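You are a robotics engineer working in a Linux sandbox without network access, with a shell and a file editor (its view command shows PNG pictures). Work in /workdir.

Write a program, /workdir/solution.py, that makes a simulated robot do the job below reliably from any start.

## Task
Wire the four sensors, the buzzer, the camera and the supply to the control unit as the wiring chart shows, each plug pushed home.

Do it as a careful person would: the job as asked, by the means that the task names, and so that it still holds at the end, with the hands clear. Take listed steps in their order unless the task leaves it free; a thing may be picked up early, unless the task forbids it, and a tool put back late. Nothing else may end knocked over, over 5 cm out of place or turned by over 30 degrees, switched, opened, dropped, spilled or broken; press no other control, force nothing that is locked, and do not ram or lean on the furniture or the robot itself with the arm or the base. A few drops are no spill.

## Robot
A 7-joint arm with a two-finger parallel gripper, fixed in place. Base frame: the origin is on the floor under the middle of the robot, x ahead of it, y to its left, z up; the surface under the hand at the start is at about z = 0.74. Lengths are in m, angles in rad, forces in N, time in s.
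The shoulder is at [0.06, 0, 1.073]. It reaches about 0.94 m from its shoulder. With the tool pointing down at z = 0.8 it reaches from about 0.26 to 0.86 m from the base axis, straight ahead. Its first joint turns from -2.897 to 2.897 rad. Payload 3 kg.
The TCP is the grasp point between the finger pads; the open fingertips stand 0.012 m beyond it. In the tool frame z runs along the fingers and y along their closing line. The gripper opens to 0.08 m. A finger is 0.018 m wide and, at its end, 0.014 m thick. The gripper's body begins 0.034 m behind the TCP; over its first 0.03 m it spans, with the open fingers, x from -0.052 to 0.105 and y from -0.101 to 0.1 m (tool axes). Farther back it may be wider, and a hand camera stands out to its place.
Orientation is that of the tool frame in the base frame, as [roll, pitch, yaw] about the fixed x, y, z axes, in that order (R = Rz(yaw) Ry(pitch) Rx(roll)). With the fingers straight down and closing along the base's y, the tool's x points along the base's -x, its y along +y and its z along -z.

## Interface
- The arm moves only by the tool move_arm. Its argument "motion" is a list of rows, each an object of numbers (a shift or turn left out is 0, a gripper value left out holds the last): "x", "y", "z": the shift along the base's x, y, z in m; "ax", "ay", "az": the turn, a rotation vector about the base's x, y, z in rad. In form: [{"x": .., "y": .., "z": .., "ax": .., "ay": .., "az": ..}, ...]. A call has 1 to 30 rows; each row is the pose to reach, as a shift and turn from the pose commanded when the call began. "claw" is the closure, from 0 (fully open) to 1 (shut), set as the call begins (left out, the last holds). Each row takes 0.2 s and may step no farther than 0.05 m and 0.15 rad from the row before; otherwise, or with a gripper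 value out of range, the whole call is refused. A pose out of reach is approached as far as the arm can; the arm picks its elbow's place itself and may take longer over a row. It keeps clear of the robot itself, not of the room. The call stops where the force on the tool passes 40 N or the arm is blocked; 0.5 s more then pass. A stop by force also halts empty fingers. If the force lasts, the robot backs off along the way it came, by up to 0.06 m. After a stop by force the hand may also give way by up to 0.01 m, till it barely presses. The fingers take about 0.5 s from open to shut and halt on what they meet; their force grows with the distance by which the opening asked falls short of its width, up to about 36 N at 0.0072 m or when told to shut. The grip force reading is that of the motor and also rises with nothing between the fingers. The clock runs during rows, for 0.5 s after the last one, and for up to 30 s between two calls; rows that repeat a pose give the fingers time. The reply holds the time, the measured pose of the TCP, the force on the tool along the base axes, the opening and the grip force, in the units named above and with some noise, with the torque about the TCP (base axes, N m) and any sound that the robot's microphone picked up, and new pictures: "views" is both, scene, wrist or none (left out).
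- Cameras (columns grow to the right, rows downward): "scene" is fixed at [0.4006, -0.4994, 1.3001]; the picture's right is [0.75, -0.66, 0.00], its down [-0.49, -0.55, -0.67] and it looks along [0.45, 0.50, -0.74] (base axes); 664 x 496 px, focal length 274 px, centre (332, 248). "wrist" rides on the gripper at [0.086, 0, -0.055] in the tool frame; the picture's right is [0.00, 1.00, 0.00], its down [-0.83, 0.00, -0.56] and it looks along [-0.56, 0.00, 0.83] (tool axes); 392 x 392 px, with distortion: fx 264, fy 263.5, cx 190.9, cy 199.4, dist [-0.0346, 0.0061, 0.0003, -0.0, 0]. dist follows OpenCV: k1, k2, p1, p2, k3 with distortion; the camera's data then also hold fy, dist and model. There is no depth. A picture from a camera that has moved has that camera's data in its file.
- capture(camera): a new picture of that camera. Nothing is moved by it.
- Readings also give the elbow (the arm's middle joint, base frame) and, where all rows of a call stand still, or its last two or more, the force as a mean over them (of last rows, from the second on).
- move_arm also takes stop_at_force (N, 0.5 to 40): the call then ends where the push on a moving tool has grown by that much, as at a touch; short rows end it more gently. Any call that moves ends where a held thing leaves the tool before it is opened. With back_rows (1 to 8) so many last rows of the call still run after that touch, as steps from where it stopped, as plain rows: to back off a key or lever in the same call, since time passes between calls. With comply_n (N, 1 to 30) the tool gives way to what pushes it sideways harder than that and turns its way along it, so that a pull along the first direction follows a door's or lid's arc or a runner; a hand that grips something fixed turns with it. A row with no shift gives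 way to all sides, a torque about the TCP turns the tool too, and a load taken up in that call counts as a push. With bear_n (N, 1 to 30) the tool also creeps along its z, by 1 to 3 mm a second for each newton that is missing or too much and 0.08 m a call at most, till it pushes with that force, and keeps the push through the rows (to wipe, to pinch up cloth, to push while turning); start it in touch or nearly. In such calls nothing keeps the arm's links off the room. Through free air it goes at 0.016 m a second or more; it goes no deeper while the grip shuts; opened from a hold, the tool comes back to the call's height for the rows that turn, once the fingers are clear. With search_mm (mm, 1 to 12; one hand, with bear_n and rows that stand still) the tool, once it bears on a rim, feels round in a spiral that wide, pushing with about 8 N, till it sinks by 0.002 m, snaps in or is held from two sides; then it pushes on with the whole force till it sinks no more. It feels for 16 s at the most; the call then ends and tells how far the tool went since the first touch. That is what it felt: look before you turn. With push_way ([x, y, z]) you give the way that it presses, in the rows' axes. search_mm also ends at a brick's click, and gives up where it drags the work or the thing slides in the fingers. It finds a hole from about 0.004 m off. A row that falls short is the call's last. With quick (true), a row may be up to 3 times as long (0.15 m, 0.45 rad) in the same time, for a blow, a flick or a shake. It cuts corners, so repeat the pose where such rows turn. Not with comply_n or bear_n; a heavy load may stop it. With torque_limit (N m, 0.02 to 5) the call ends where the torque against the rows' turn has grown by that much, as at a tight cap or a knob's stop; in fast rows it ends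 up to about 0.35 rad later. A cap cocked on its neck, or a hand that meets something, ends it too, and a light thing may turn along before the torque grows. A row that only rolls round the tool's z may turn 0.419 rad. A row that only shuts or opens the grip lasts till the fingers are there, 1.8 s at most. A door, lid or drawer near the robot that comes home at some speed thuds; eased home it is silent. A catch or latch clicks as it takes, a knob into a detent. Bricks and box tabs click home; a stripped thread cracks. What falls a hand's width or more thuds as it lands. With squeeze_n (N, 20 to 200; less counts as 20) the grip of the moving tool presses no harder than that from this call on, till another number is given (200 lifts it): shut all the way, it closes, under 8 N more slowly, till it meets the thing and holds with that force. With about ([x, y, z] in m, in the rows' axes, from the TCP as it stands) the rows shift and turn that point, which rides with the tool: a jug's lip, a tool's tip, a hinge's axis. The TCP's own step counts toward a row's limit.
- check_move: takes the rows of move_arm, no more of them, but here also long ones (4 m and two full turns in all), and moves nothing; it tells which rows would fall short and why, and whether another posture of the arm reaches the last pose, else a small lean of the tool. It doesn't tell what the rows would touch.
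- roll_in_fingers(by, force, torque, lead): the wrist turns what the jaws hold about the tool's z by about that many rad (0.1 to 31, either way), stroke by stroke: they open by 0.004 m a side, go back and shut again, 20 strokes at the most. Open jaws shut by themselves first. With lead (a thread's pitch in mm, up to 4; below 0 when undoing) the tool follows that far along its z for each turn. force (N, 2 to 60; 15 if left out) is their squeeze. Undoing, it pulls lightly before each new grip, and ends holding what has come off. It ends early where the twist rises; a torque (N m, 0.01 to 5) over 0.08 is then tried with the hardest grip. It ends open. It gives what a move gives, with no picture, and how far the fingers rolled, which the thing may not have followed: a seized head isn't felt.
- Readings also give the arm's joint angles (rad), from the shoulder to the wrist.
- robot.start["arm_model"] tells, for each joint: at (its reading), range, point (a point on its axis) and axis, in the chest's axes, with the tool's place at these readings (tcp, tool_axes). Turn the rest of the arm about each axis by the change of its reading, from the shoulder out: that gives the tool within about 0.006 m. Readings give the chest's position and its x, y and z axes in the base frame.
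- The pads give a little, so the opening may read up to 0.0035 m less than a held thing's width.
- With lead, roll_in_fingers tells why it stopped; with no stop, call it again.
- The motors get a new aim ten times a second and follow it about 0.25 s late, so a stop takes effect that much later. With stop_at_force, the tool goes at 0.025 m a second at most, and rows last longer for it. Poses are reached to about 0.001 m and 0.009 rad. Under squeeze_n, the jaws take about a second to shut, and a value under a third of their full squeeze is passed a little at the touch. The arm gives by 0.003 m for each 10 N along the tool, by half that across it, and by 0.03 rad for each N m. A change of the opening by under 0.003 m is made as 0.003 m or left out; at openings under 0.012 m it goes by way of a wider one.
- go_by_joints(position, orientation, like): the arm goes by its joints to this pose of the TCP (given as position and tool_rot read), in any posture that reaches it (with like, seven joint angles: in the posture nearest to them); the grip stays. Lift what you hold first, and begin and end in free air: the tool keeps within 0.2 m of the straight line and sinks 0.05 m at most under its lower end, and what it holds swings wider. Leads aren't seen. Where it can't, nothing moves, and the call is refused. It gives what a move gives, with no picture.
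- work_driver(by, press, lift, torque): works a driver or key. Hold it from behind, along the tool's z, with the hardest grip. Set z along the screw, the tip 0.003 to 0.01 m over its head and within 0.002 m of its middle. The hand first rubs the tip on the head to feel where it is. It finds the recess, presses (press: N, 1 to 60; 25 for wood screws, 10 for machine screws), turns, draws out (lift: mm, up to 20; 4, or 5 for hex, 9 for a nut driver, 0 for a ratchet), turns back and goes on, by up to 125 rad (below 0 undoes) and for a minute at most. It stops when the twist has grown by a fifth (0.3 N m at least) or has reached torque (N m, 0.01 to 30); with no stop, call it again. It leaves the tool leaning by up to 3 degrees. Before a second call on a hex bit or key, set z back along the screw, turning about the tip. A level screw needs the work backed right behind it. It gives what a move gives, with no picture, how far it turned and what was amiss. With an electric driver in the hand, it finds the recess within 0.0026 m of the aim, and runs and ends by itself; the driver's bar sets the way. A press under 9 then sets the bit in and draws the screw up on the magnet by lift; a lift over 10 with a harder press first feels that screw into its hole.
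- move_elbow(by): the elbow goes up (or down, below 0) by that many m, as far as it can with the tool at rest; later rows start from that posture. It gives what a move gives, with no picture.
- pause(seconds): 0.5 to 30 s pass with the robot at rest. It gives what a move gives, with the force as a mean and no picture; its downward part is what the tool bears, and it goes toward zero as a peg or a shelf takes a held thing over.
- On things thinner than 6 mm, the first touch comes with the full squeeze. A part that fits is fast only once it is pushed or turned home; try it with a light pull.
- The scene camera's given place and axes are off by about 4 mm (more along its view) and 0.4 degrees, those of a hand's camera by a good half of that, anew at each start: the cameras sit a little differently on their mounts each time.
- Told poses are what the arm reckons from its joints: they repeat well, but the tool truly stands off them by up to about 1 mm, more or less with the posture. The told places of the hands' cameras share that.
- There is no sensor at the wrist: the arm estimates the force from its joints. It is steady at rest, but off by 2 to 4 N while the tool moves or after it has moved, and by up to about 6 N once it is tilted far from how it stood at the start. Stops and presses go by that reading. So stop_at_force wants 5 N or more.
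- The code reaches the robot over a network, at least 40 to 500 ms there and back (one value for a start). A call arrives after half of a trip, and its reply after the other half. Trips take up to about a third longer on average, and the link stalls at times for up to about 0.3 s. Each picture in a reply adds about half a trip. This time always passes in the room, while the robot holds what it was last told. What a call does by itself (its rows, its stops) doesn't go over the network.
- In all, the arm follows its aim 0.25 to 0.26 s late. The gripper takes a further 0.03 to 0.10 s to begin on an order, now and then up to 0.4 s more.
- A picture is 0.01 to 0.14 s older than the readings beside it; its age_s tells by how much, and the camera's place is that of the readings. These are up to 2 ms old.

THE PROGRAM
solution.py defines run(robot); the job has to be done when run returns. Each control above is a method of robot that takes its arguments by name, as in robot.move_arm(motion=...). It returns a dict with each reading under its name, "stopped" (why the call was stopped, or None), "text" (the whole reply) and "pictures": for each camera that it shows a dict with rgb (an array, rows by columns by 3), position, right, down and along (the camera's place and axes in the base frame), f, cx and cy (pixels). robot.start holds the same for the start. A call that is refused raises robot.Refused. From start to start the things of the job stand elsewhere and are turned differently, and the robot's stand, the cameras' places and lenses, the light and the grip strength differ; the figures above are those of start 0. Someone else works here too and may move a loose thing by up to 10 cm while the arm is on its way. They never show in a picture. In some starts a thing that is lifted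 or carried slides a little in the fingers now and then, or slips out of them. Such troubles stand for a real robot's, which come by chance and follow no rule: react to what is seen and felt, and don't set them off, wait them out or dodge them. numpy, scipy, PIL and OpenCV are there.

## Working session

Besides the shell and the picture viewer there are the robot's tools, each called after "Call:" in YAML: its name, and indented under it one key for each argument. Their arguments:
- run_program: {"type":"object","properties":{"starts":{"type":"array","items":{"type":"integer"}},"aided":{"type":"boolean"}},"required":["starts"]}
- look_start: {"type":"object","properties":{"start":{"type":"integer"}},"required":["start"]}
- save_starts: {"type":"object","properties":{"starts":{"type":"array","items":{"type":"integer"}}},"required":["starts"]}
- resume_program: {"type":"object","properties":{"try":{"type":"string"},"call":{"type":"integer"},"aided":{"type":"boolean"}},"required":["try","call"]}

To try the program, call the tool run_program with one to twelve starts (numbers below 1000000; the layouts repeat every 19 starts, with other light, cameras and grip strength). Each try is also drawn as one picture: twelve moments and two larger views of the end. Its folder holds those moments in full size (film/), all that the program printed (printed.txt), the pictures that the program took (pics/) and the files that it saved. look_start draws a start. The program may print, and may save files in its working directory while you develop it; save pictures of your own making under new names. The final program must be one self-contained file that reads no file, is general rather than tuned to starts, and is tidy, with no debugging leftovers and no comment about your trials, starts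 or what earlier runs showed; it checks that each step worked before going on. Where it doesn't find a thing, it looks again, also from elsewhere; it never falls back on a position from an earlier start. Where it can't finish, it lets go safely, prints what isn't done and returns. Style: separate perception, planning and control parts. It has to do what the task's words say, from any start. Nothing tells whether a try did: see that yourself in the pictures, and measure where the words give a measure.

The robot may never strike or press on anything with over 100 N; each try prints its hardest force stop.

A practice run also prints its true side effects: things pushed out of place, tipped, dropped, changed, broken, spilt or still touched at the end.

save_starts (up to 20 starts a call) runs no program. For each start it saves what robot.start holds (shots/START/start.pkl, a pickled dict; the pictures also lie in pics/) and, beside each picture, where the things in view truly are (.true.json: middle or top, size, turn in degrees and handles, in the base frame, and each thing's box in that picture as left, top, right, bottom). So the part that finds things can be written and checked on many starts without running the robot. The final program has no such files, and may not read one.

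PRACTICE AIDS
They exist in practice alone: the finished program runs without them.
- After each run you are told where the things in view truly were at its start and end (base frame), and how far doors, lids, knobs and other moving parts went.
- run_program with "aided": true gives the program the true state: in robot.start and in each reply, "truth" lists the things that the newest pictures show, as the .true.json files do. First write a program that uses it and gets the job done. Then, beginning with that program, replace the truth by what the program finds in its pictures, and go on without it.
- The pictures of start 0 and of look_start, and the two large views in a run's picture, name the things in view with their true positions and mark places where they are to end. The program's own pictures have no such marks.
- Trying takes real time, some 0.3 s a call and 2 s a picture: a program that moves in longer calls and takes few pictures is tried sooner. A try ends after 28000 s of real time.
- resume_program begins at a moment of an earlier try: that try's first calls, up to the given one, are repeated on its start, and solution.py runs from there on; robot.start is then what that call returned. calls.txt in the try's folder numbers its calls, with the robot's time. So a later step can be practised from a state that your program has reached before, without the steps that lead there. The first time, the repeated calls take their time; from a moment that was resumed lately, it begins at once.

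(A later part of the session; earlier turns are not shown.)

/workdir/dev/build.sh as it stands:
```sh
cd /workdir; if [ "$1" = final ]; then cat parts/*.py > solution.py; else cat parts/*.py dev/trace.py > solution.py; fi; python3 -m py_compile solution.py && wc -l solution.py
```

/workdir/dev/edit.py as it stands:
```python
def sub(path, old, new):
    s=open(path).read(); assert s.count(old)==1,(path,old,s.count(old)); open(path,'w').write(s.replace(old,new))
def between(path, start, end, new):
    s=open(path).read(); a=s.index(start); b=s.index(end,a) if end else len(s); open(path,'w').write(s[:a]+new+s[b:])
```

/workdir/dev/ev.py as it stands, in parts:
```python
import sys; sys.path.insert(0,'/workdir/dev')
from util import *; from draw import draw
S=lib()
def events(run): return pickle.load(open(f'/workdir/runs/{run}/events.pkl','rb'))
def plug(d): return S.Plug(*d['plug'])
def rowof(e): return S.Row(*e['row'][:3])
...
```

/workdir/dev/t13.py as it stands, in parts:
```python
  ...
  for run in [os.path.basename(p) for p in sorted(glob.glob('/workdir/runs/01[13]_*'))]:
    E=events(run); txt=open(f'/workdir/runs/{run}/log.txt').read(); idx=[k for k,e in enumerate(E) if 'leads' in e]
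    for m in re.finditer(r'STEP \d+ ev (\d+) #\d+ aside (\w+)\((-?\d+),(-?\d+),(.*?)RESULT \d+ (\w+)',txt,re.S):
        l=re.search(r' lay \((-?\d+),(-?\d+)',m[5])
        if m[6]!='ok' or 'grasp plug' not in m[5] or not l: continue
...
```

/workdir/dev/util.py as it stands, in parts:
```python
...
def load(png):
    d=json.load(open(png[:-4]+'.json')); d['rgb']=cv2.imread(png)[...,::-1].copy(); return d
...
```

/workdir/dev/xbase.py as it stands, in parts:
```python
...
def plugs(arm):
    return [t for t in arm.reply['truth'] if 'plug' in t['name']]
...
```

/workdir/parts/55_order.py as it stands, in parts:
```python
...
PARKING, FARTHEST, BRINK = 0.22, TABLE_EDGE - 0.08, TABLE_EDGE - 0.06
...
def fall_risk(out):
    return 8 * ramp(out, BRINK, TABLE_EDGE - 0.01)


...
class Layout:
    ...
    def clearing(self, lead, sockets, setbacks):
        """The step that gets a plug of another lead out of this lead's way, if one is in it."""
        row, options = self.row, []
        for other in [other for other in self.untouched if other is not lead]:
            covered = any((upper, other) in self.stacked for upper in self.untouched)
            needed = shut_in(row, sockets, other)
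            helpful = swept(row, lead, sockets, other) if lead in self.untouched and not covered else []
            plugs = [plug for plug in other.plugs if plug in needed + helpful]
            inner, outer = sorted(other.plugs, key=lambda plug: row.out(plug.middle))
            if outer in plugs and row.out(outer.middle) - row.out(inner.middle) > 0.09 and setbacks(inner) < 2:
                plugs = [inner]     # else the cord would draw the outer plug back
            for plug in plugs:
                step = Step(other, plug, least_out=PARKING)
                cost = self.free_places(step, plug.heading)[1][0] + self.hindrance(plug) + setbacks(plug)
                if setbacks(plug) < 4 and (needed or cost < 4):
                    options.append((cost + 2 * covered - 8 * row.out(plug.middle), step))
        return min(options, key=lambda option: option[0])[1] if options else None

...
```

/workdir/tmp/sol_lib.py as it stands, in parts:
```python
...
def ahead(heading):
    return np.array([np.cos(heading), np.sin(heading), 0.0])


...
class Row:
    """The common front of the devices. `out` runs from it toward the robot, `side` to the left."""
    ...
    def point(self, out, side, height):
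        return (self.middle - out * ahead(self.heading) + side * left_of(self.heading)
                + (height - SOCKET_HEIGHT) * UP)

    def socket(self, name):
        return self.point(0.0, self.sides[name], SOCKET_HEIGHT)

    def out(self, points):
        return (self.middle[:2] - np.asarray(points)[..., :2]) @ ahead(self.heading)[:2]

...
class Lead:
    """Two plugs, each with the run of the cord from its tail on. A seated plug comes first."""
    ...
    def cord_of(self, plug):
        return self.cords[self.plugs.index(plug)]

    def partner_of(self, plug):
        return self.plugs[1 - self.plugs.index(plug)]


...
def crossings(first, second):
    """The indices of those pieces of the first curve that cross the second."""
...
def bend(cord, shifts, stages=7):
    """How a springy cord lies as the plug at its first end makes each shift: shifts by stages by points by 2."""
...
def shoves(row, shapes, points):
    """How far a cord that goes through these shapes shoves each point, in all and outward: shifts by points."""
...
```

View /workdir/tmp/a.png

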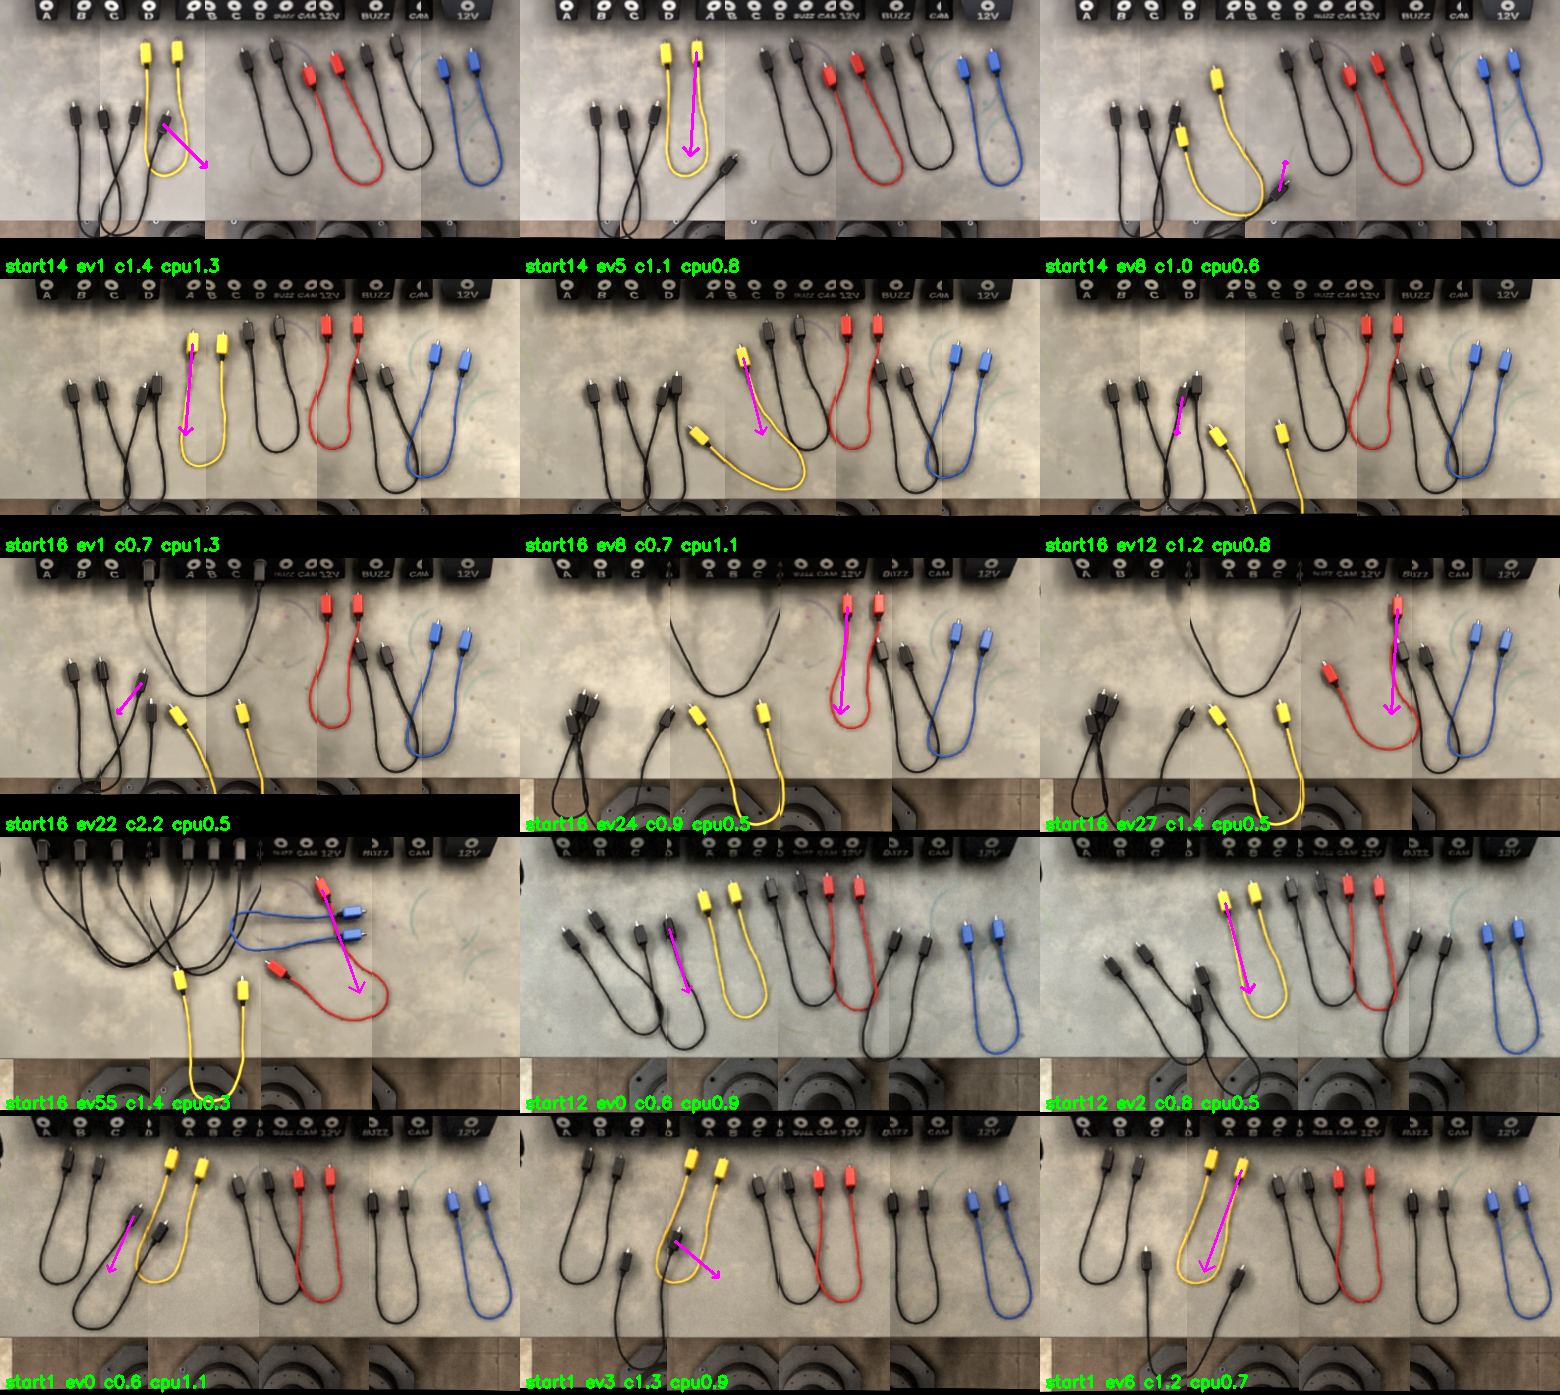

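```bash
cd /workdir && cat > dev/t14.py <<'E'
import sys,time,re,glob; sys.path.insert(0,'/workdir/dev')
from ev import *
if not os.path.exists('/workdir/tmp/push.pkl'):
  D=[]
  for run in [os.path.basename(p) for p in sorted(glob.glob('/workdir/runs/01[1-9]_*')) if os.path.exists(p+'/events.pkl')]:
    E=events(run); txt=open(f'/workdir/runs/{run}/log.txt').read(); idx=[k for k,e in enumerate(E) if 'leads' in e]
    for m in re.finditer(r'STEP (\d+) ev (\d+) #\d+ (aside|\w+ ?\w*) (\w+)\((-?\d+),(-?\d+),(.*?)RESULT \d+ (\w+)',txt,re.S):
        l=re.search(r' lay \((-?\d+),(-?\d+)',m[7])
        k=int(m[2]); 
        if m[8]!='ok' or idx.index(k)+1>=len(idx): continue
        e,e2=E[k],E[idx[idx.index(k)+1]]; row=rowof(e)
        p=row.point(int(m[5])/1000,int(m[6])/1000,0.008); to=row.point(int(l[1])/1000,int(l[2])/1000,0.008) if l else row.socket(m[3])
        D.append((run,int(m[1]),k,e['row'],e['leads'],e2['leads'],p,to,bool(l)))
  pickle.dump(D,open('/workdir/tmp/push.pkl','wb'))
for run,n,k,r,L1,L2,p,to,lay in pickle.load(open('/workdir/tmp/push.pkl','rb')):
    row=S.Row(*r[:3]); A=[S.Lead(tuple(plug(q) for q in P),C) for P,C,d in L1]; B=[plug(q) for P,C,d in L2 for q in P]
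    me,mp=min([(l,q) for l in A for q in l.plugs],key=lambda x:np.linalg.norm(x[1].middle-p))
    sh=S.bend(me.cord_of(mp),(to-p)[None])
    for l in A:
        if l is me or row.out(l.plugs[0].middle)<0.02: continue
        for q in l.plugs:
            far,outw=S.shoves(row,sh,np.vstack([q.middle,l.cord_of(q)[[2,8,14,20,26]]]))
            C=[b for b in B if b.colour==q.colour]; b=min(C,key=lambda b:np.linalg.norm(b.middle-q.middle)) if C else q
            d=row.out(b.middle)-row.out(q.middle); gone=len(B)<2*len(A) and lay
            if d>0.02 or (lay and outw[0,:3].max()>0.03) or (gone and np.linalg.norm(b.middle-q.middle)>.03): print(run[2:],n,'ev',k,'lay' if lay else 'PLUG',mp.colour,'>',q.colour,'out %.0f'%(1000*row.out(q.middle)),'actual %.0f'%(1000*d),'pred',np.round(1000*outw[0]).astype(int),'GONE'*gone)
E
python3 dev/t14.py
```

```text
1_start5 2 ev 2 lay black > blue out 139 actual 51 pred [ 0  2  5  0 15  0] 
1_start5 14 ev 32 lay blue > black out 221 actual 9 pred [42  3  0  0  0  0] 
1_start6 13 ev 27 lay red > black out 146 actual 1 pred [ 0  0 68 33 22 42] 
3_start1 4 ev 8 lay yellow > black out 206 actual 80 pred [ 0 74 90 67 60 49] 
3_start12 1 ev 0 lay black > black out 136 actual 45 pred [0 0 0 0 0 0] 
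3_start12 1 ev 0 lay black > black out 108 actual 52 pred [0 0 0 0 0 0] 
3_start12 13 ev 32 lay black > red out 68 actual 58 pred [ 0  0 13  0  0  0] 
3_start12 17 ev 44 lay red > yellow out 222 actual -6 pred [33 32 22  0  0  0] 
3_start12 22 ev 59 lay black > black out 159 actual 25 pred [0 0 0 0 0 0] 
3_start12 22 ev 59 lay black > black out 143 actual 40 pred [0 0 0 0 0 0] 
3_start12 22 ev 59 lay black > red out 49 actual 34 pred [0 0 0 0 0 0] 
3_start12 22 ev 59 lay black > red out 122 actual 86 pred [0 0 0 0 0 0] 
3_start12 23 ev 62 lay black > red out 208 actual 24 pred [0 0 0 0 0 0] 
3_start12 28 ev 77 lay black > red out 221 actual 26 pred [0 0 0 0 0 0] 
3_start14 2 ev 5 lay yellow > black out 238 actual 40 pred [ 5 23 21  0  0  0] 
3_start14 3 ev 8 lay yellow > black out 278 actual -207 pred [ 0 50 75 64 40 13] GONE
3_start14 3 ev 8 lay yellow > black out 157 actual 7 pred [0 0 0 0 0 0] GONE
3_start16 7 ev 22 lay black > black out 153 actual 60 pred [0 0 0 0 0 0] 
3_start16 7 ev 22 lay black > black out 156 actual 50 pred [ 0  0  0  0  6 10] 
3_start16 11 ev 33 PLUG black > blue out 105 actual 23 pred [0 0 0 0 0 0] 
3_start16 11 ev 33 PLUG black > blue out 94 actual 35 pred [0 0 0 0 0 0] 
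3_start16 19 ev 55 lay red > blue out 128 actual 131 pred [0 0 0 0 0 0] 
3_start16 19 ev 55 lay red > blue out 93 actual 167 pred [0 0 0 0 0 0] 
3_start16 21 ev 61 lay red > blue out 241 actual 23 pred [0 0 0 0 0 0] 
```

```bash
cd /workdir && python3 - <<'E'
import sys; sys.path.insert(0,'/workdir/dev')
from edit import *
P='parts/55_order.py'
between(P,'        row, costs = self.row, np.zeros(len(places))','    def free_places','''        row, costs = self.row, np.zeros(len(places))
        cord = step.lead.cord_of(step.plug)
        shapes = bend(cord, places - step.plug.middle)
        ends, follows = np.array([1, 4, 7, 10, 13]), np.array([1, 1, 0.9, 0.7, 0.5, 0.3])
        laid = np.concatenate([places[:, None, :2], shapes[:, -1, ends]], axis=1)
        for other in [lead for lead in self.untouched if lead is not step.lead]:
            under = [] if (step.lead, other) in self.stacked else crossings(cord[:2 * shapes.shape[2]:2], other.cords[0])
            carried = 0.8 * np.max(row.out(shapes[:, -1, under]) - row.out(shapes[:, 0, under]), axis=1, initial=0)
            for plug in other.plugs:
                far, outward = shoves(row, shapes, np.vstack([plug.middle, other.cord_of(plug)[2 * ends]]))
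                out = row.out(plug.middle)
                costs += 15 * (far * follows ** 2).max(1) + 4 * carried
                costs += fall_risk(out + np.maximum((outward * follows).max(1), carried)) - fall_risk(out)
            to_park = min(row.out(plug.middle) for plug in other.plugs) - PARKING
            if to_park < -0.04:
                later = other.cords[0][1::2, :2] + np.linspace(0, to_park, 12)[:, None, None] * ahead(row.heading)[:2]
                outward = shoves(row, later[None], laid.reshape(-1, 2))[1].reshape(len(places), -1)
                costs += 0.3 * fall_risk(row.out(places) + (outward * follows).max(1))
        return costs

''')
E
python3 dev/t12.py 013_start14:1,5,8 013_start16:1,8,12,22,24,27,55 013_start12:0,2 013_start1:0,3,6
```

```text
(no output)
```

View /workdir/tmp/a.png

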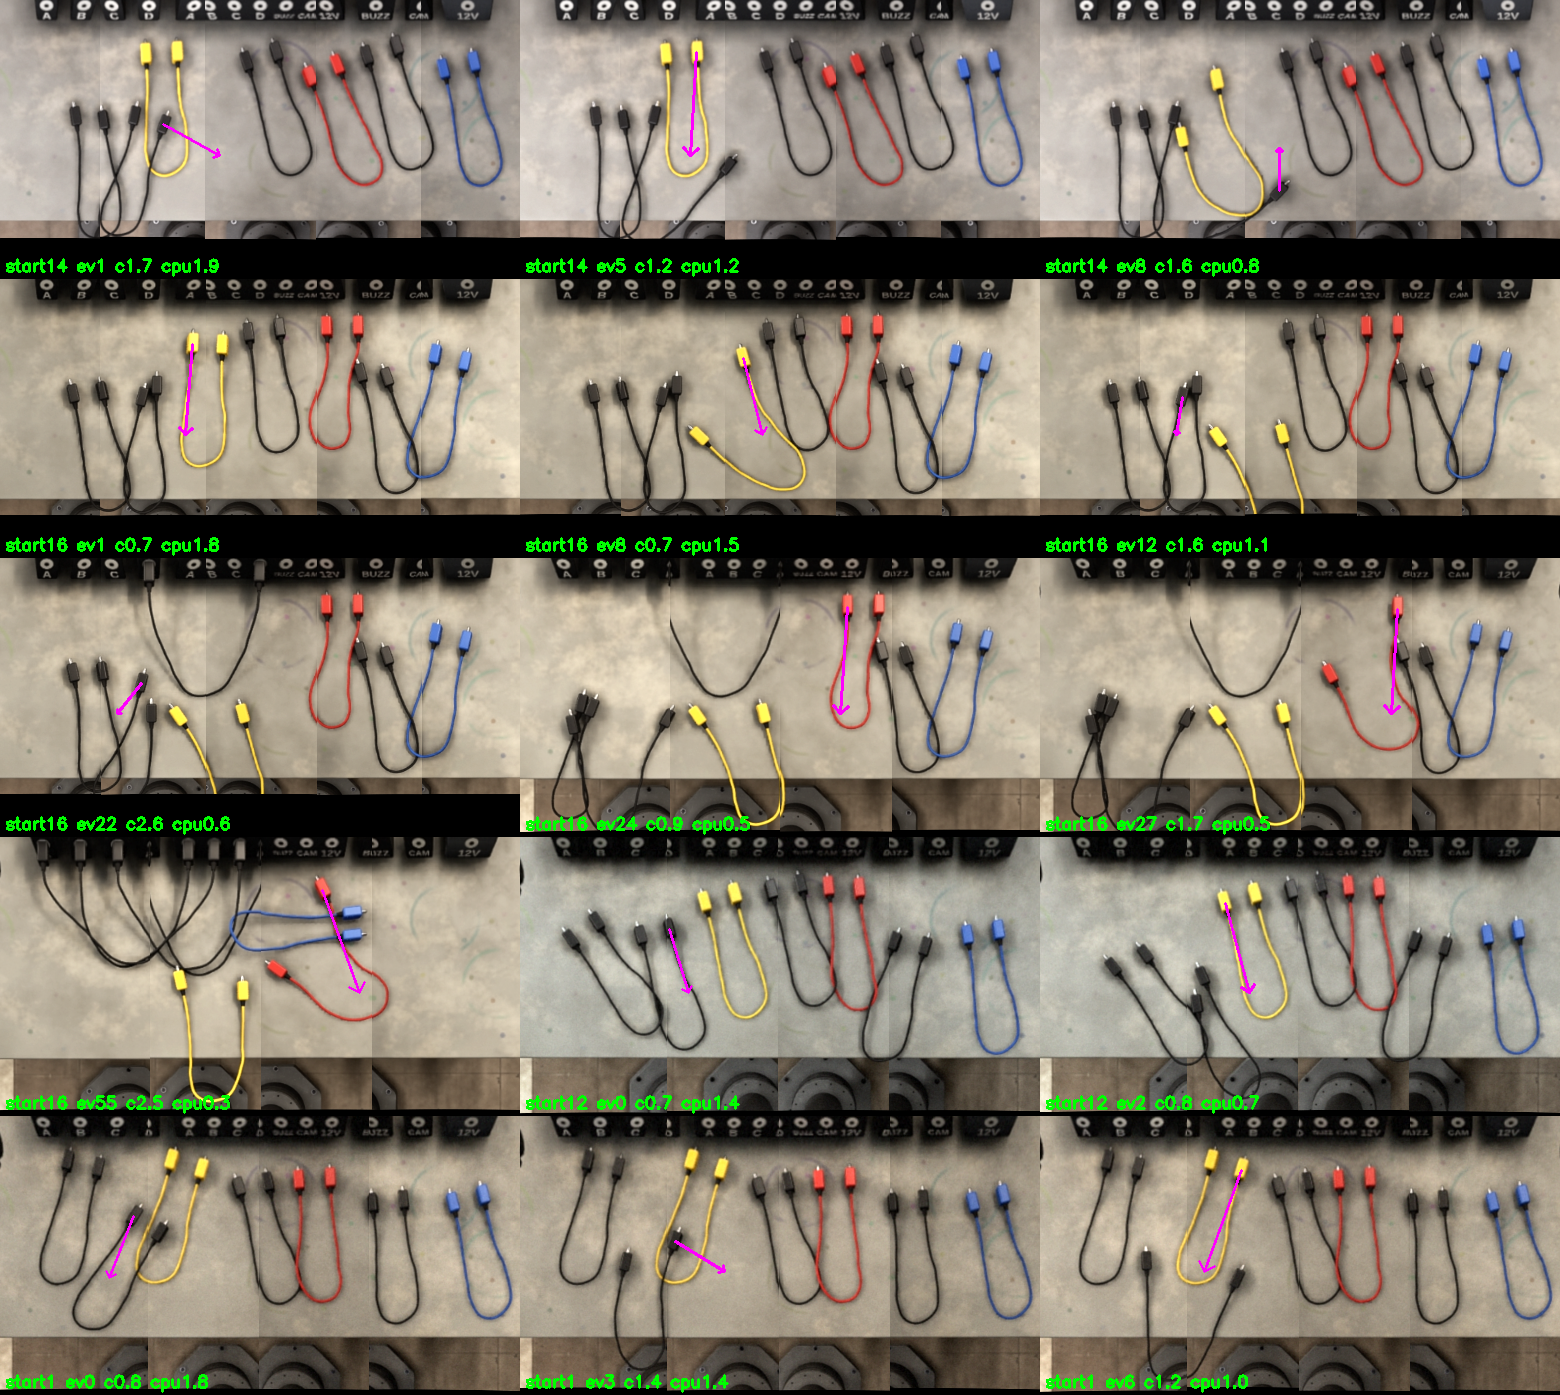

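```bash
cd /workdir && python3 - <<'E'
import sys; sys.path.insert(0,'/workdir/dev')
from edit import *
P='parts/55_order.py'
sub(P,'''                costs += 0.3 * fall_risk(row.out(places) + (outward * follows).max(1))
''','''                costs += 0.3 * fall_risk(row.out(places) + (outward * follows).max(1))
                costs += [len(crossings(np.array([place, partner.middle]), other.cords[0])) > 0 for place in places]
''')
sub(P,'''        cord = step.lead.cord_of(step.plug)
        shapes =''','''        cord, partner = step.lead.cord_of(step.plug), step.lead.partner_of(step.plug)
        shapes =''')
E
python3 dev/t12.py 013_start14:1 013_start1:3 013_start6:0,2,5 013_start18:0,4,6,8; sh dev/build.sh
```

```text
1561 solution.py
```

View /workdir/tmp/a.png

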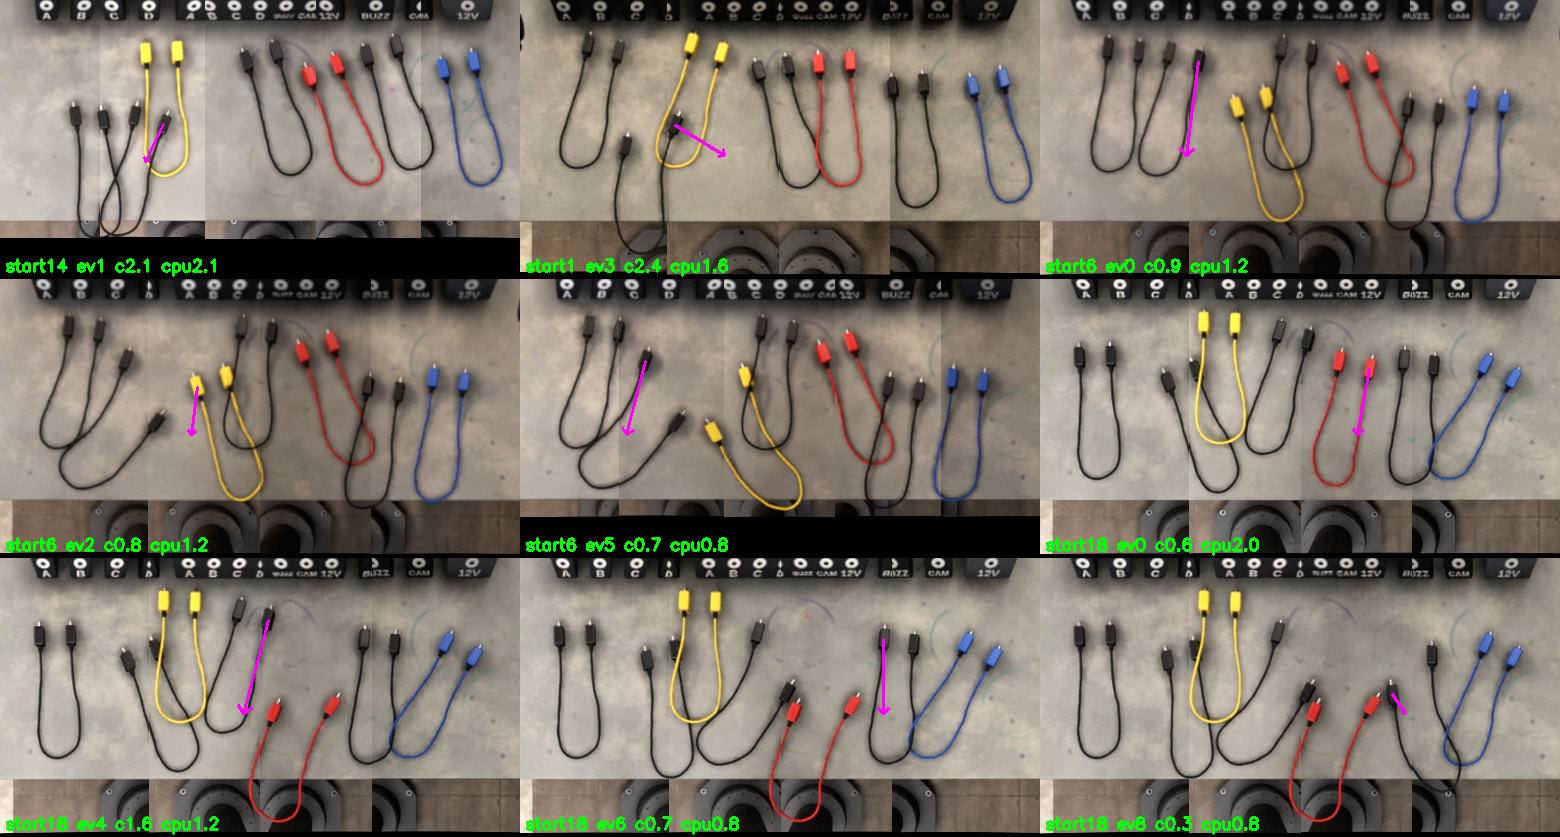

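```bash
cd /workdir && sed -i 's/row.out(inner.middle) > 0.09 and/row.out(inner.middle) > 0.06 and/' parts/55_order.py && sh dev/build.sh
```

```text
1561 solution.py
```

Call:
run_program:
  starts: [14,12,35,41,42,45,46,47,48,49,51,53]
  aided: true

```text
start 14: the program ran to its end; ended at 1281 s after 649 calls; force stops 1, the hardest at 40 N; side effects: none; picture: runs/014_start14/film.png
truly, at the start (base frame, m): black lead middle [0.092, 0.521, 0.745]; black plug middle [0.151, 0.63, 0.748], turned -36.0 degrees; black plug middle [0.179, 0.593, 0.748], turned -36.0 degrees; black lead middle [0.128, 0.486, 0.744]; black plug middle [0.219, 0.563, 0.748], turned -57.0 degrees; black plug middle [0.242, 0.52, 0.748], turned -64.0 degrees; black lead middle [0.377, 0.381, 0.743]; black plug middle [0.408, 0.496, 0.748], turned -27.0 degrees; black plug middle [0.453, 0.473, 0.748], turned -27.0 degrees; black lead middle [0.521, 0.249, 0.743]; black plug middle [0.553, 0.364, 0.748], turned -27.0 degrees; black plug middle [0.597, 0.341, 0.748], turned -27.0 degrees; blue lead middle [0.585, 0.15, 0.743]; blue plug middle [0.626, 0.261, 0.748], turned -32.0 degrees; blue plug middle [0.668, 0.235, 0.748], turned -32.0 degrees; yellow lead middle [0.243, 0.516, 0.743]
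truly, at the end (base frame, m): black lead middle [0.229, 0.61, 0.757]; black plug middle [0.219, 0.763, 0.774], turned -45.0 degrees; black plug middle [0.382, 0.6, 0.774], turned -45.0 degrees; black lead middle [0.302, 0.536, 0.761]; black plug middle [0.297, 0.685, 0.774], turned -45.0 degrees; black plug middle [0.436, 0.546, 0.774], turned -45.0 degrees; black lead middle [0.324, 0.505, 0.755]; black plug middle [0.336, 0.646, 0.774], turned -44.0 degrees; black plug middle [0.463, 0.52, 0.774], turned -45.0 degrees; black lead middle [0.262, 0.572, 0.763]; black plug middle [0.258, 0.724, 0.774], turned -44.0 degrees; black plug middle [0.409, 0.573, 0.774], turned -45.0 degrees; blue lead middle [0.465, 0.36, 0.755]; blue plug middle [0.49, 0.492, 0.774], turned -44.0 degrees; blue plug middle [0.595, 0.387, 0.774], turned -45.0 degrees; yellow lead middle [0.511, 0.319, 0.757]
All fourteen plugs are home.

start 12: the program ran to its end; ended at 2376 s after 1422 calls; force stops 0; side effects: none; picture: runs/014_start12/film.png
truly, at the start (base frame, m): black lead middle [0.144, 0.553, 0.744]; black plug middle [0.138, 0.673, 0.748], turned -10.0 degrees; black plug middle [0.187, 0.663, 0.748], turned -12.0 degrees; black lead middle [0.187, 0.483, 0.744]; black plug middle [0.221, 0.598, 0.748], turned -30.0 degrees; black plug middle [0.263, 0.573, 0.748], turned -31.0 degrees; black lead middle [0.387, 0.384, 0.744]; black plug middle [0.422, 0.5, 0.748], turned -29.0 degrees; black plug middle [0.463, 0.472, 0.748], turned -30.0 degrees; black lead middle [0.419, 0.224, 0.745]; black plug middle [0.506, 0.3, 0.748], turned -65.0 degrees; black plug middle [0.535, 0.26, 0.748], turned -62.0 degrees; blue lead middle [0.549, 0.116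, 0.743]; blue plug middle [0.596, 0.225, 0.748], turned -36.0 degrees; blue plug middle [0.637, 0.195, 0.748], turned -36.0 degrees; yellow lead middle [0.297, 0.448, 0.743]
truly, at the end (base frame, m): black lead middle [0.234, 0.607, 0.758]; black plug middle [0.219, 0.763, 0.774], turned -43.0 degrees; black plug middle [0.382, 0.6, 0.773], turned -47.0 degrees; black lead middle [0.302, 0.549, 0.755]; black plug middle [0.297, 0.685, 0.773], turned -44.0 degrees; black plug middle [0.436, 0.547, 0.774], turned -46.0 degrees; black lead middle [0.339, 0.508, 0.756]; black plug middle [0.336, 0.647, 0.774], turned -45.0 degrees; black plug middle [0.462, 0.519, 0.774], turned -46.0 degrees; black lead middle [0.314, 0.565, 0.764]; black plug middle [0.257, 0.723, 0.774], turned -43.0 degrees; black plug middle [0.409, 0.573, 0.773], turned -45.0 degrees; blue lead middle [0.463, 0.361, 0.756]; blue plug middle [0.49, 0.492, 0.774], turned -44.0 degrees; yellow lead middle [0.503, 0.325, 0.758]; yellow plug middle [0.517, 0.466, 0.774], turned -45.0 degrees
Not done: no plug in unit 12V, no plug in supply.

start 35: the program ran to its end; ended at 2190 s after 1049 calls; force stops 0; side effects: none; picture: runs/014_start35/film.png
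truly, at the start (base frame, m): black lead middle [0.246, 0.451, 0.744]; black plug middle [0.291, 0.564, 0.748], turned -33.0 degrees; black plug middle [0.328, 0.533, 0.748], turned -31.0 degrees; black lead middle [0.295, 0.402, 0.744]; black plug middle [0.366, 0.481, 0.748], turned -59.0 degrees; black plug middle [0.396, 0.477, 0.748], turned -46.0 degrees; black lead middle [0.511, 0.323, 0.743]; black plug middle [0.561, 0.431, 0.748], turned -37.0 degrees; black plug middle [0.601, 0.401, 0.748], turned -37.0 degrees; black lead middle [0.597, 0.14, 0.744]; black plug middle [0.644, 0.257, 0.748], turned -30.0 degrees; black plug middle [0.668, 0.223, 0.748], turned -26.0 degrees; blue lead middle [0.664, 0.109, 0.744]; blue plug middle [0.75, 0.192, 0.748], turned -56.0 degrees; blue plug middle [0.775, 0.15, 0.748], turned -58.0 degrees; yellow lead middle [0.414, 0.387, 0.743]
truly, at the end (base frame, m): black lead middle [0.4, 0.505, 0.757]; black plug middle [0.399, 0.653, 0.774], turned -44.0 degrees; black plug middle [0.55, 0.503, 0.774], turned -46.0 degrees; black lead middle [0.37, 0.54, 0.756]; black plug middle [0.36, 0.693, 0.774], turned -45.0 degrees; black plug middle [0.524, 0.529, 0.774], turned -45.0 degrees; black lead middle [0.435, 0.467, 0.755]; black plug middle [0.438, 0.614, 0.774], turned -44.0 degrees; black plug middle [0.577, 0.476, 0.774], turned -45.0 degrees; black lead middle [0.492, 0.423, 0.761]; black plug middle [0.477, 0.576, 0.774], turned -44.0 degrees; black plug middle [0.604, 0.448, 0.774], turned -45.0 degrees; blue lead middle [0.595, 0.305, 0.759]; blue plug middle [0.631, 0.422, 0.774], turned -46.0 degrees; blue plug middle [0.737, 0.317, 0.774], turned -45.0 degrees; yellow lead middle [0.645, 0.253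, 0.755]
All fourteen plugs are home.

start 41: the program ran to its end; ended at 1263 s after 604 calls; force stops 0; side effects: none; picture: runs/014_start41/film.png
truly, at the start (base frame, m): black lead middle [0.142, 0.55, 0.743]; black plug middle [0.227, 0.634, 0.748], turned -57.0 degrees; black plug middle [0.254, 0.592, 0.748], turned -57.0 degrees; black lead middle [0.226, 0.384, 0.743]; black plug middle [0.258, 0.499, 0.748], turned -28.0 degrees; black plug middle [0.302, 0.476, 0.748], turned -28.0 degrees; black lead middle [0.43, 0.254, 0.743]; black plug middle [0.432, 0.368, 0.748], turned -18.0 degrees; black plug middle [0.484, 0.366, 0.748], turned -14.0 degrees; black lead middle [0.497, 0.084, 0.746]; black plug middle [0.534, 0.201, 0.748], turned -30.0 degrees; black plug middle [0.582, 0.165, 0.748], turned -33.0 degrees; blue lead middle [0.532, 0.085, 0.744]; blue plug middle [0.631, 0.149, 0.748], turned -71.0 degrees; blue plug middle [0.651, 0.101, 0.748], turned -65.0 degrees; yellow lead middle [0.313, 0.328, 0.743]
truly, at the end (base frame, m): black lead middle [0.264, 0.504, 0.756]; black plug middle [0.254, 0.657, 0.774], turned -44.0 degrees; black plug middle [0.417, 0.494, 0.774], turned -46.0 degrees; black lead middle [0.326, 0.435, 0.754]; black plug middle [0.332, 0.579, 0.774], turned -44.0 degrees; black plug middle [0.471, 0.44, 0.774], turned -46.0 degrees; black lead middle [0.296, 0.467, 0.758]; black plug middle [0.293, 0.618, 0.774], turned -44.0 degrees; black plug middle [0.444, 0.467, 0.774], turned -46.0 degrees; black lead middle [0.373, 0.39, 0.757]; black plug middle [0.371, 0.541, 0.774], turned -44.0 degrees; black plug middle [0.498, 0.413, 0.774], turned -45.0 degrees; blue lead middle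 [0.483, 0.283, 0.757]; blue plug middle [0.525, 0.387, 0.774], turned -46.0 degrees; blue plug middle [0.63, 0.281, 0.774], turned -46.0 degrees; yellow lead middle [0.54, 0.218, 0.757]
All fourteen plugs are home.

start 42: the program ran to its end; ended at 2211 s after 1061 calls; force stops 0; side effects: none; picture: runs/014_start42/film.png
truly, at the start (base frame, m): black lead middle [0.184, 0.568, 0.743]; black plug middle [0.268, 0.653, 0.748], turned -57.0 degrees; black plug middle [0.295, 0.611, 0.748], turned -57.0 degrees; black lead middle [0.22, 0.391, 0.743]; black plug middle [0.287, 0.49, 0.748], turned -46.0 degrees; black plug middle [0.321, 0.454, 0.748], turned -46.0 degrees; black lead middle [0.437, 0.324, 0.743]; black plug middle [0.485, 0.433, 0.748], turned -36.0 degrees; black plug middle [0.526, 0.404, 0.748], turned -36.0 degrees; black lead middle [0.543, 0.147, 0.744]; black plug middle [0.577, 0.26, 0.748], turned -29.0 degrees; black plug middle [0.623, 0.237, 0.748], turned -31.0 degrees; blue lead middle [0.568, 0.158, 0.746]; blue plug middle [0.677, 0.206, 0.748], turned -79.0 degrees; blue plug middle [0.687, 0.156, 0.748], turned -78.0 degrees; yellow lead middle [0.349, 0.423, 0.743]
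truly, at the end (base frame, m): black lead middle [0.298, 0.54, 0.755]; black plug middle [0.29, 0.692, 0.774], turned -44.0 degrees; black plug middle [0.452, 0.529, 0.774], turned -47.0 degrees; black lead middle [0.33, 0.504, 0.758]; black plug middle [0.329, 0.654, 0.774], turned -44.0 degrees; black plug middle [0.48, 0.503, 0.774], turned -46.0 degrees; black lead middle [0.36, 0.472, 0.754]; black plug middle [0.368, 0.614, 0.774], turned -44.0 degrees; black plug middle [0.505, 0.476, 0.774], turned -48.0 degrees; black lead middle [0.477, 0.43, 0.773]; black plug middle [0.407, 0.575, 0.774], turned -42.0 degrees; black plug middle [0.533, 0.448, 0.774], turned -43.0 degrees; blue lead middle [0.545, 0.355, 0.763]; blue plug middle [0.665, 0.316, 0.774], turned -46.0 degrees; blue plug middle [0.56, 0.422, 0.774], turned -45.0 degrees; yellow lead middle [0.58, 0.25, 0.755]
All fourteen plugs are home.

start 45: the program ran to its end; ended at 1115 s after 557 calls; force stops 0; side effects: none; picture: runs/014_start45/film.png
truly, at the start (base frame, m): black lead middle [0.622, 0.291, 0.743]; black plug middle [0.735, 0.253, 0.748], turned -120.0 degrees; black plug middle [0.71, 0.21, 0.748], turned -120.0 degrees; black lead middle [0.603, 0.154, 0.743]; black plug middle [0.722, 0.157, 0.748], turned -101.0 degrees; black plug middle [0.713, 0.108, 0.748], turned -101.0 degrees; black lead middle [0.628, -0.107, 0.743]; black plug middle [0.732, -0.043, 0.748], turned -65.0 degrees; black plug middle [0.741, -0.088, 0.748], turned -67.0 degrees; black lead middle [0.594, -0.331, 0.743]; black plug middle [0.673, -0.241, 0.748], turned -54.0 degrees; black plug middle [0.703, -0.282, 0.748], turned -54.0 degrees; blue lead middle [0.632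, -0.422, 0.743]; blue plug middle [0.737, -0.365, 0.748], turned -74.0 degrees; blue plug middle [0.751, -0.413, 0.748], turned -74.0 degrees; yellow lead middle [0.58, 0.006, 0.743]
truly, at the end (base frame, m): black lead middle [0.693, 0.17, 0.757]; black plug middle [0.794, 0.285, 0.774], turned -89.0 degrees; black plug middle [0.795, 0.055, 0.774], turned -91.0 degrees; black lead middle [0.688, 0.076, 0.756]; black plug middle [0.795, 0.175, 0.774], turned -89.0 degrees; black plug middle [0.795, -0.022, 0.774], turned -90.0 degrees; black lead middle [0.687, 0.023, 0.755]; black plug middle [0.795, 0.12, 0.774], turned -90.0 degrees; black plug middle [0.795, -0.06, 0.774], turned -90.0 degrees; black lead middle [0.69, 0.121, 0.758]; black plug middle [0.794, 0.23, 0.774], turned -89.0 degrees; black plug middle [0.795, 0.016, 0.774], turned -90.0 degrees; blue lead middle [0.683, -0.173, 0.755]; blue plug middle [0.795, -0.098, 0.774], turned -90.0 degrees; blue plug middle [0.795, -0.247, 0.774], turned -90.0 degrees; yellow lead middle [0.685, -0.228, 0.759]
All fourteen plugs are home.

start 46: the program ran to its end; ended at 1725 s after 883 calls; force stops 0; side effects: none; picture: runs/014_start46/film.png
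truly, at the start (base frame, m): black lead middle [0.15, 0.681, 0.743]; black lead middle [0.175, 0.6, 0.744]; black plug middle [0.28, 0.656, 0.748], turned -75.0 degrees; black plug middle [0.293, 0.608, 0.748], turned -77.0 degrees; black lead middle [0.368, 0.469, 0.743]; black plug middle [0.448, 0.557, 0.748], turned -53.0 degrees; black plug middle [0.477, 0.516, 0.748], turned -54.0 degrees; black lead middle [0.543, 0.306, 0.743]; black plug middle [0.591, 0.415, 0.748], turned -36.0 degrees; black plug middle [0.632, 0.385, 0.748], turned -36.0 degrees; blue lead middle [0.529, 0.183, 0.743]; blue plug middle [0.585, 0.288, 0.748], turned -40.0 degrees; blue plug middle [0.623, 0.256, 0.748], turned -40.0 degrees; yellow lead middle [0.293, 0.435, 0.744]; yellow plug middle [0.328, 0.549, 0.748], turned -29.0 degrees; yellow plug middle [0.372, 0.525, 0.748], turned -30.0 degrees
truly, at the end (base frame, m): black lead middle [0.267, 0.642, 0.755]; black plug middle [0.253, 0.797, 0.775], turned -43.0 degrees; black lead middle [0.295, 0.611, 0.756]; black plug middle [0.293, 0.76, 0.774], turned -44.0 degrees; black lead middle [0.327, 0.576, 0.756]; black plug middle [0.332, 0.721, 0.774], turned -44.0 degrees; black plug middle [0.471, 0.582, 0.774], turned -45.0 degrees; black lead middle [0.359, 0.54, 0.757]; black plug middle [0.371, 0.682, 0.774], turned -45.0 degrees; black plug middle [0.498, 0.555, 0.775], turned -45.0 degrees; blue lead middle [0.492, 0.403, 0.757]; blue plug middle [0.525, 0.528, 0.774], turned -45.0 degrees; blue plug middle [0.629, 0.423, 0.774], turned -48.0 degrees; yellow lead middle [0.539, 0.36, 0.756]; yellow plug middle [0.552, 0.501, 0.774], turned -45.0 degrees; yellow plug middle [0.68, 0.373, 0.774], turned -45.0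 degrees
All fourteen plugs are home.

start 47: the program ran to its end; ended at 1899 s after 864 calls; force stops 0; side effects: none; picture: runs/014_start47/film.png
truly, at the start (base frame, m): black lead middle [0.231, 0.388, 0.743]; black plug middle [0.292, 0.49, 0.748], turned -43.0 degrees; black plug middle [0.329, 0.457, 0.748], turned -43.0 degrees; black lead middle [0.305, 0.464, 0.745]; black plug middle [0.342, 0.576, 0.748], turned -33.0 degrees; black plug middle [0.384, 0.548, 0.748], turned -33.0 degrees; black lead middle [0.458, 0.313, 0.744]; black plug middle [0.532, 0.405, 0.748], turned -48.0 degrees; black plug middle [0.565, 0.368, 0.748], turned -49.0 degrees; black lead middle [0.586, 0.1, 0.744]; black plug middle [0.617, 0.219, 0.748], turned -21.0 degrees; black plug middle [0.653, 0.189, 0.748], turned -22.0 degrees; blue lead middle [0.68, 0.089, 0.743]; blue plug middle [0.772, 0.163, 0.748], turned -62.0 degrees; blue plug middle [0.795, 0.119, 0.748], turned -63.0 degrees; yellow lead middle [0.397, 0.367, 0.744]
truly, at the end (base frame, m): black lead middle [0.365, 0.469, 0.759]; black plug middle [0.364, 0.618, 0.774], turned -45.0 degrees; black plug middle [0.515, 0.467, 0.774], turned -45.0 degrees; black lead middle [0.335, 0.504, 0.755]; black plug middle [0.325, 0.657, 0.774], turned -44.0 degrees; black plug middle [0.488, 0.494, 0.774], turned -46.0 degrees; black lead middle [0.41, 0.425, 0.755]; black plug middle [0.403, 0.579, 0.774], turned -43.0 degrees; black plug middle [0.542, 0.44, 0.774], turned -44.0 degrees; black lead middle [0.426, 0.402, 0.756]; black plug middle [0.442, 0.541, 0.774], turned -44.0 degrees; black plug middle [0.569, 0.413, 0.774], turned -45.0 degrees; blue lead middle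 [0.575, 0.249, 0.756]; blue plug middle [0.595, 0.385, 0.773], turned -43.0 degrees; blue plug middle [0.701, 0.281, 0.774], turned -45.0 degrees; yellow lead middle [0.659, 0.287, 0.778]
All fourteen plugs are home.

start 48: the program ran to its end; ended at 1411 s after 688 calls; force stops 0; side effects: none; picture: runs/014_start48/film.png
truly, at the start (base frame, m): black lead middle [0.125, 0.614, 0.743]; black plug middle [0.186, 0.716, 0.748], turned -43.0 degrees; black plug middle [0.223, 0.682, 0.748], turned -43.0 degrees; black lead middle [0.159, 0.522, 0.743]; black plug middle [0.23, 0.618, 0.748], turned -49.0 degrees; black plug middle [0.263, 0.581, 0.748], turned -49.0 degrees; black lead middle [0.348, 0.371, 0.743]; black plug middle [0.378, 0.486, 0.748], turned -27.0 degrees; black plug middle [0.423, 0.463, 0.748], turned -27.0 degrees; black lead middle [0.412, 0.22, 0.743]; black plug middle [0.492, 0.308, 0.748], turned -54.0 degrees; black plug middle [0.521, 0.268, 0.748], turned -54.0 degrees; blue lead middle [0.574, 0.156, 0.743]; blue plug middle [0.599, 0.273, 0.748], turned -24.0 degrees; blue plug middle [0.645, 0.252, 0.748], turned -24.0 degrees; yellow lead middle [0.235, 0.469, 0.743]
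truly, at the end (base frame, m): black lead middle [0.229, 0.61, 0.757]; black plug middle [0.219, 0.763, 0.774], turned -45.0 degrees; black lead middle [0.291, 0.541, 0.755]; black plug middle [0.297, 0.685, 0.774], turned -45.0 degrees; black plug middle [0.436, 0.546, 0.774], turned -45.0 degrees; black lead middle [0.26, 0.574, 0.758]; black plug middle [0.258, 0.724, 0.774], turned -44.0 degrees; black plug middle [0.409, 0.573, 0.774], turned -46.0 degrees; black lead middle [0.322, 0.506, 0.757]; black plug middle [0.336, 0.647, 0.774], turned -44.0 degrees; black plug middle [0.463, 0.519, 0.774], turned -45.0 degrees; blue lead middle [0.455, 0.369, 0.756]; blue plug middle [0.49, 0.492, 0.774], turned -45.0 degrees; blue plug middle [0.594, 0.388, 0.774], turned -48.0 degrees; yellow lead middle [0.502, 0.326, 0.762]; yellow plug middle [0.517, 0.466, 0.774], turned -44.0 degrees
All fourteen plugs are home.

start 49: the program ran to its end; ended at 1798 s after 890 calls; force stops 0; side effects: none; picture: runs/014_start49/film.png
truly, at the start (base frame, m): black lead middle [0.113, 0.529, 0.745]; black plug middle [0.152, 0.639, 0.748], turned -35.0 degrees; black plug middle [0.2, 0.613, 0.749], turned -35.0 degrees; black lead middle [0.161, 0.559, 0.744]; black plug middle [0.186, 0.653, 0.748], turned -44.0 degrees; black plug middle [0.256, 0.659, 0.748], turned -38.0 degrees; black lead middle [0.273, 0.446, 0.743]; black plug middle [0.366, 0.52, 0.748], turned -64.0 degrees; black plug middle [0.388, 0.475, 0.748], turned -64.0 degrees; black lead middle [0.43, 0.298, 0.744]; black plug middle [0.499, 0.391, 0.748], turned -51.0 degrees; black plug middle [0.535, 0.358, 0.748], turned -53.0 degrees; blue lead middle [0.491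, 0.159, 0.743]; blue plug middle [0.519, 0.275, 0.748], turned -26.0 degrees; blue plug middle [0.564, 0.253, 0.748], turned -26.0 degrees; yellow lead middle [0.2, 0.536, 0.744]
truly, at the end (base frame, m): black lead middle [0.194, 0.645, 0.758]; black plug middle [0.184, 0.799, 0.774], turned -45.0 degrees; black plug middle [0.347, 0.635, 0.775], turned -45.0 degrees; black lead middle [0.314, 0.616, 0.776]; black plug middle [0.223, 0.758, 0.774], turned -40.0 degrees; black plug middle [0.374, 0.608, 0.773], turned -43.0 degrees; black lead middle [0.318, 0.582, 0.769]; black plug middle [0.262, 0.72, 0.774], turned -43.0 degrees; black plug middle [0.401, 0.582, 0.774], turned -45.0 degrees; black lead middle [0.336, 0.542, 0.768]; black plug middle [0.301, 0.681, 0.774], turned -42.0 degrees; black plug middle [0.428, 0.555, 0.774], turned -45.0 degrees; blue lead middle [0.429, 0.395, 0.756]; blue plug middle [0.455, 0.527, 0.774], turned -42.0 degrees; blue plug middle [0.56, 0.423, 0.774], turned -45.0 degrees; yellow lead middle [0.473, 0.458, 0.777]
All fourteen plugs are home.

start 51: the program ran to its end; ended at 1440 s after 687 calls; force stops 0; side effects: none; picture: runs/014_start51/film.png
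truly, at the start (base frame, m): black lead middle [0.264, 0.497, 0.743]; black plug middle [0.261, 0.616, 0.748], turned -11.0 degrees; black plug middle [0.311, 0.606, 0.748], turned -11.0 degrees; black lead middle [0.303, 0.315, 0.744]; black plug middle [0.362, 0.419, 0.748], turned -42.0 degrees; black plug middle [0.399, 0.385, 0.748], turned -42.0 degrees; black lead middle [0.448, 0.307, 0.743]; black plug middle [0.506, 0.411, 0.748], turned -42.0 degrees; black plug middle [0.544, 0.377, 0.748], turned -42.0 degrees; black lead middle [0.531, 0.107, 0.743]; black plug middle [0.595, 0.207, 0.748], turned -44.0 degrees; black plug middle [0.63, 0.172, 0.748], turned -45.0 degrees; blue lead middle [0.635, 0.125, 0.743]; blue plug middle [0.722, 0.211, 0.748], turned -72.0 degrees; blue plug middle [0.737, 0.163, 0.748], turned -72.0 degrees; yellow lead middle [0.361, 0.422, 0.743]
truly, at the end (base frame, m): black lead middle [0.34, 0.5, 0.758]; black plug middle [0.325, 0.657, 0.774], turned -43.0 degrees; black plug middle [0.489, 0.494, 0.774], turned -44.0 degrees; black lead middle [0.372, 0.464, 0.754]; black plug middle [0.364, 0.618, 0.774], turned -44.0 degrees; black plug middle [0.515, 0.467, 0.774], turned -46.0 degrees; black lead middle [0.411, 0.425, 0.756]; black plug middle [0.403, 0.579, 0.774], turned -44.0 degrees; black plug middle [0.542, 0.44, 0.774], turned -45.0 degrees; black lead middle [0.438, 0.392, 0.758]; black plug middle [0.442, 0.54, 0.774], turned -44.0 degrees; black plug middle [0.569, 0.413, 0.774], turned -45.0 degrees; blue lead middle [0.583, 0.245, 0.755]; blue plug middle [0.596, 0.387, 0.774], turned -45.0 degrees; blue plug middle [0.701, 0.281, 0.774], turned -46.0 degrees; yellow lead middle [0.604, 0.233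, 0.759]
All fourteen plugs are home.

start 53: the program ran to its end; ended at 1574 s after 698 calls; force stops 0; side effects: none; picture: runs/014_start53/film.png
truly, at the start (base frame, m): black lead middle [0.102, 0.659, 0.743]; black plug middle [0.188, 0.741, 0.748], turned -58.0 degrees; black plug middle [0.215, 0.699, 0.748], turned -58.0 degrees; black lead middle [0.185, 0.502, 0.743]; black plug middle [0.247, 0.604, 0.748], turned -43.0 degrees; black plug middle [0.283, 0.569, 0.748], turned -43.0 degrees; black lead middle [0.34, 0.407, 0.743]; black plug middle [0.399, 0.51, 0.748], turned -42.0 degrees; black plug middle [0.436, 0.477, 0.748], turned -42.0 degrees; black lead middle [0.454, 0.22, 0.743]; black plug middle [0.52, 0.319, 0.748], turned -46.0 degrees; black plug middle [0.555, 0.283, 0.748], turned -46.0 degrees; blue lead middle [0.594, 0.17, 0.743]; blue plug middle [0.655, 0.272, 0.748], turned -43.0 degrees; blue plug middle [0.692, 0.238, 0.748], turned -43.0 degrees; yellow lead middle [0.287, 0.491, 0.743]
truly, at the end (base frame, m): black lead middle [0.229, 0.61, 0.756]; black plug middle [0.219, 0.763, 0.774], turned -44.0 degrees; black plug middle [0.382, 0.6, 0.774], turned -46.0 degrees; black lead middle [0.291, 0.54, 0.755]; black plug middle [0.297, 0.685, 0.774], turned -44.0 degrees; black plug middle [0.436, 0.546, 0.774], turned -46.0 degrees; black lead middle [0.26, 0.574, 0.76]; black plug middle [0.258, 0.724, 0.774], turned -44.0 degrees; black plug middle [0.409, 0.573, 0.775], turned -45.0 degrees; black lead middle [0.321, 0.507, 0.757]; black plug middle [0.336, 0.647, 0.774], turned -44.0 degrees; black plug middle [0.462, 0.52, 0.774], turned -46.0 degrees; blue lead middle [0.464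, 0.361, 0.756]; blue plug middle [0.49, 0.492, 0.774], turned -44.0 degrees; blue plug middle [0.595, 0.387, 0.774], turned -45.0 degrees; yellow lead middle [0.503, 0.326, 0.755]
All fourteen plugs are home.
```

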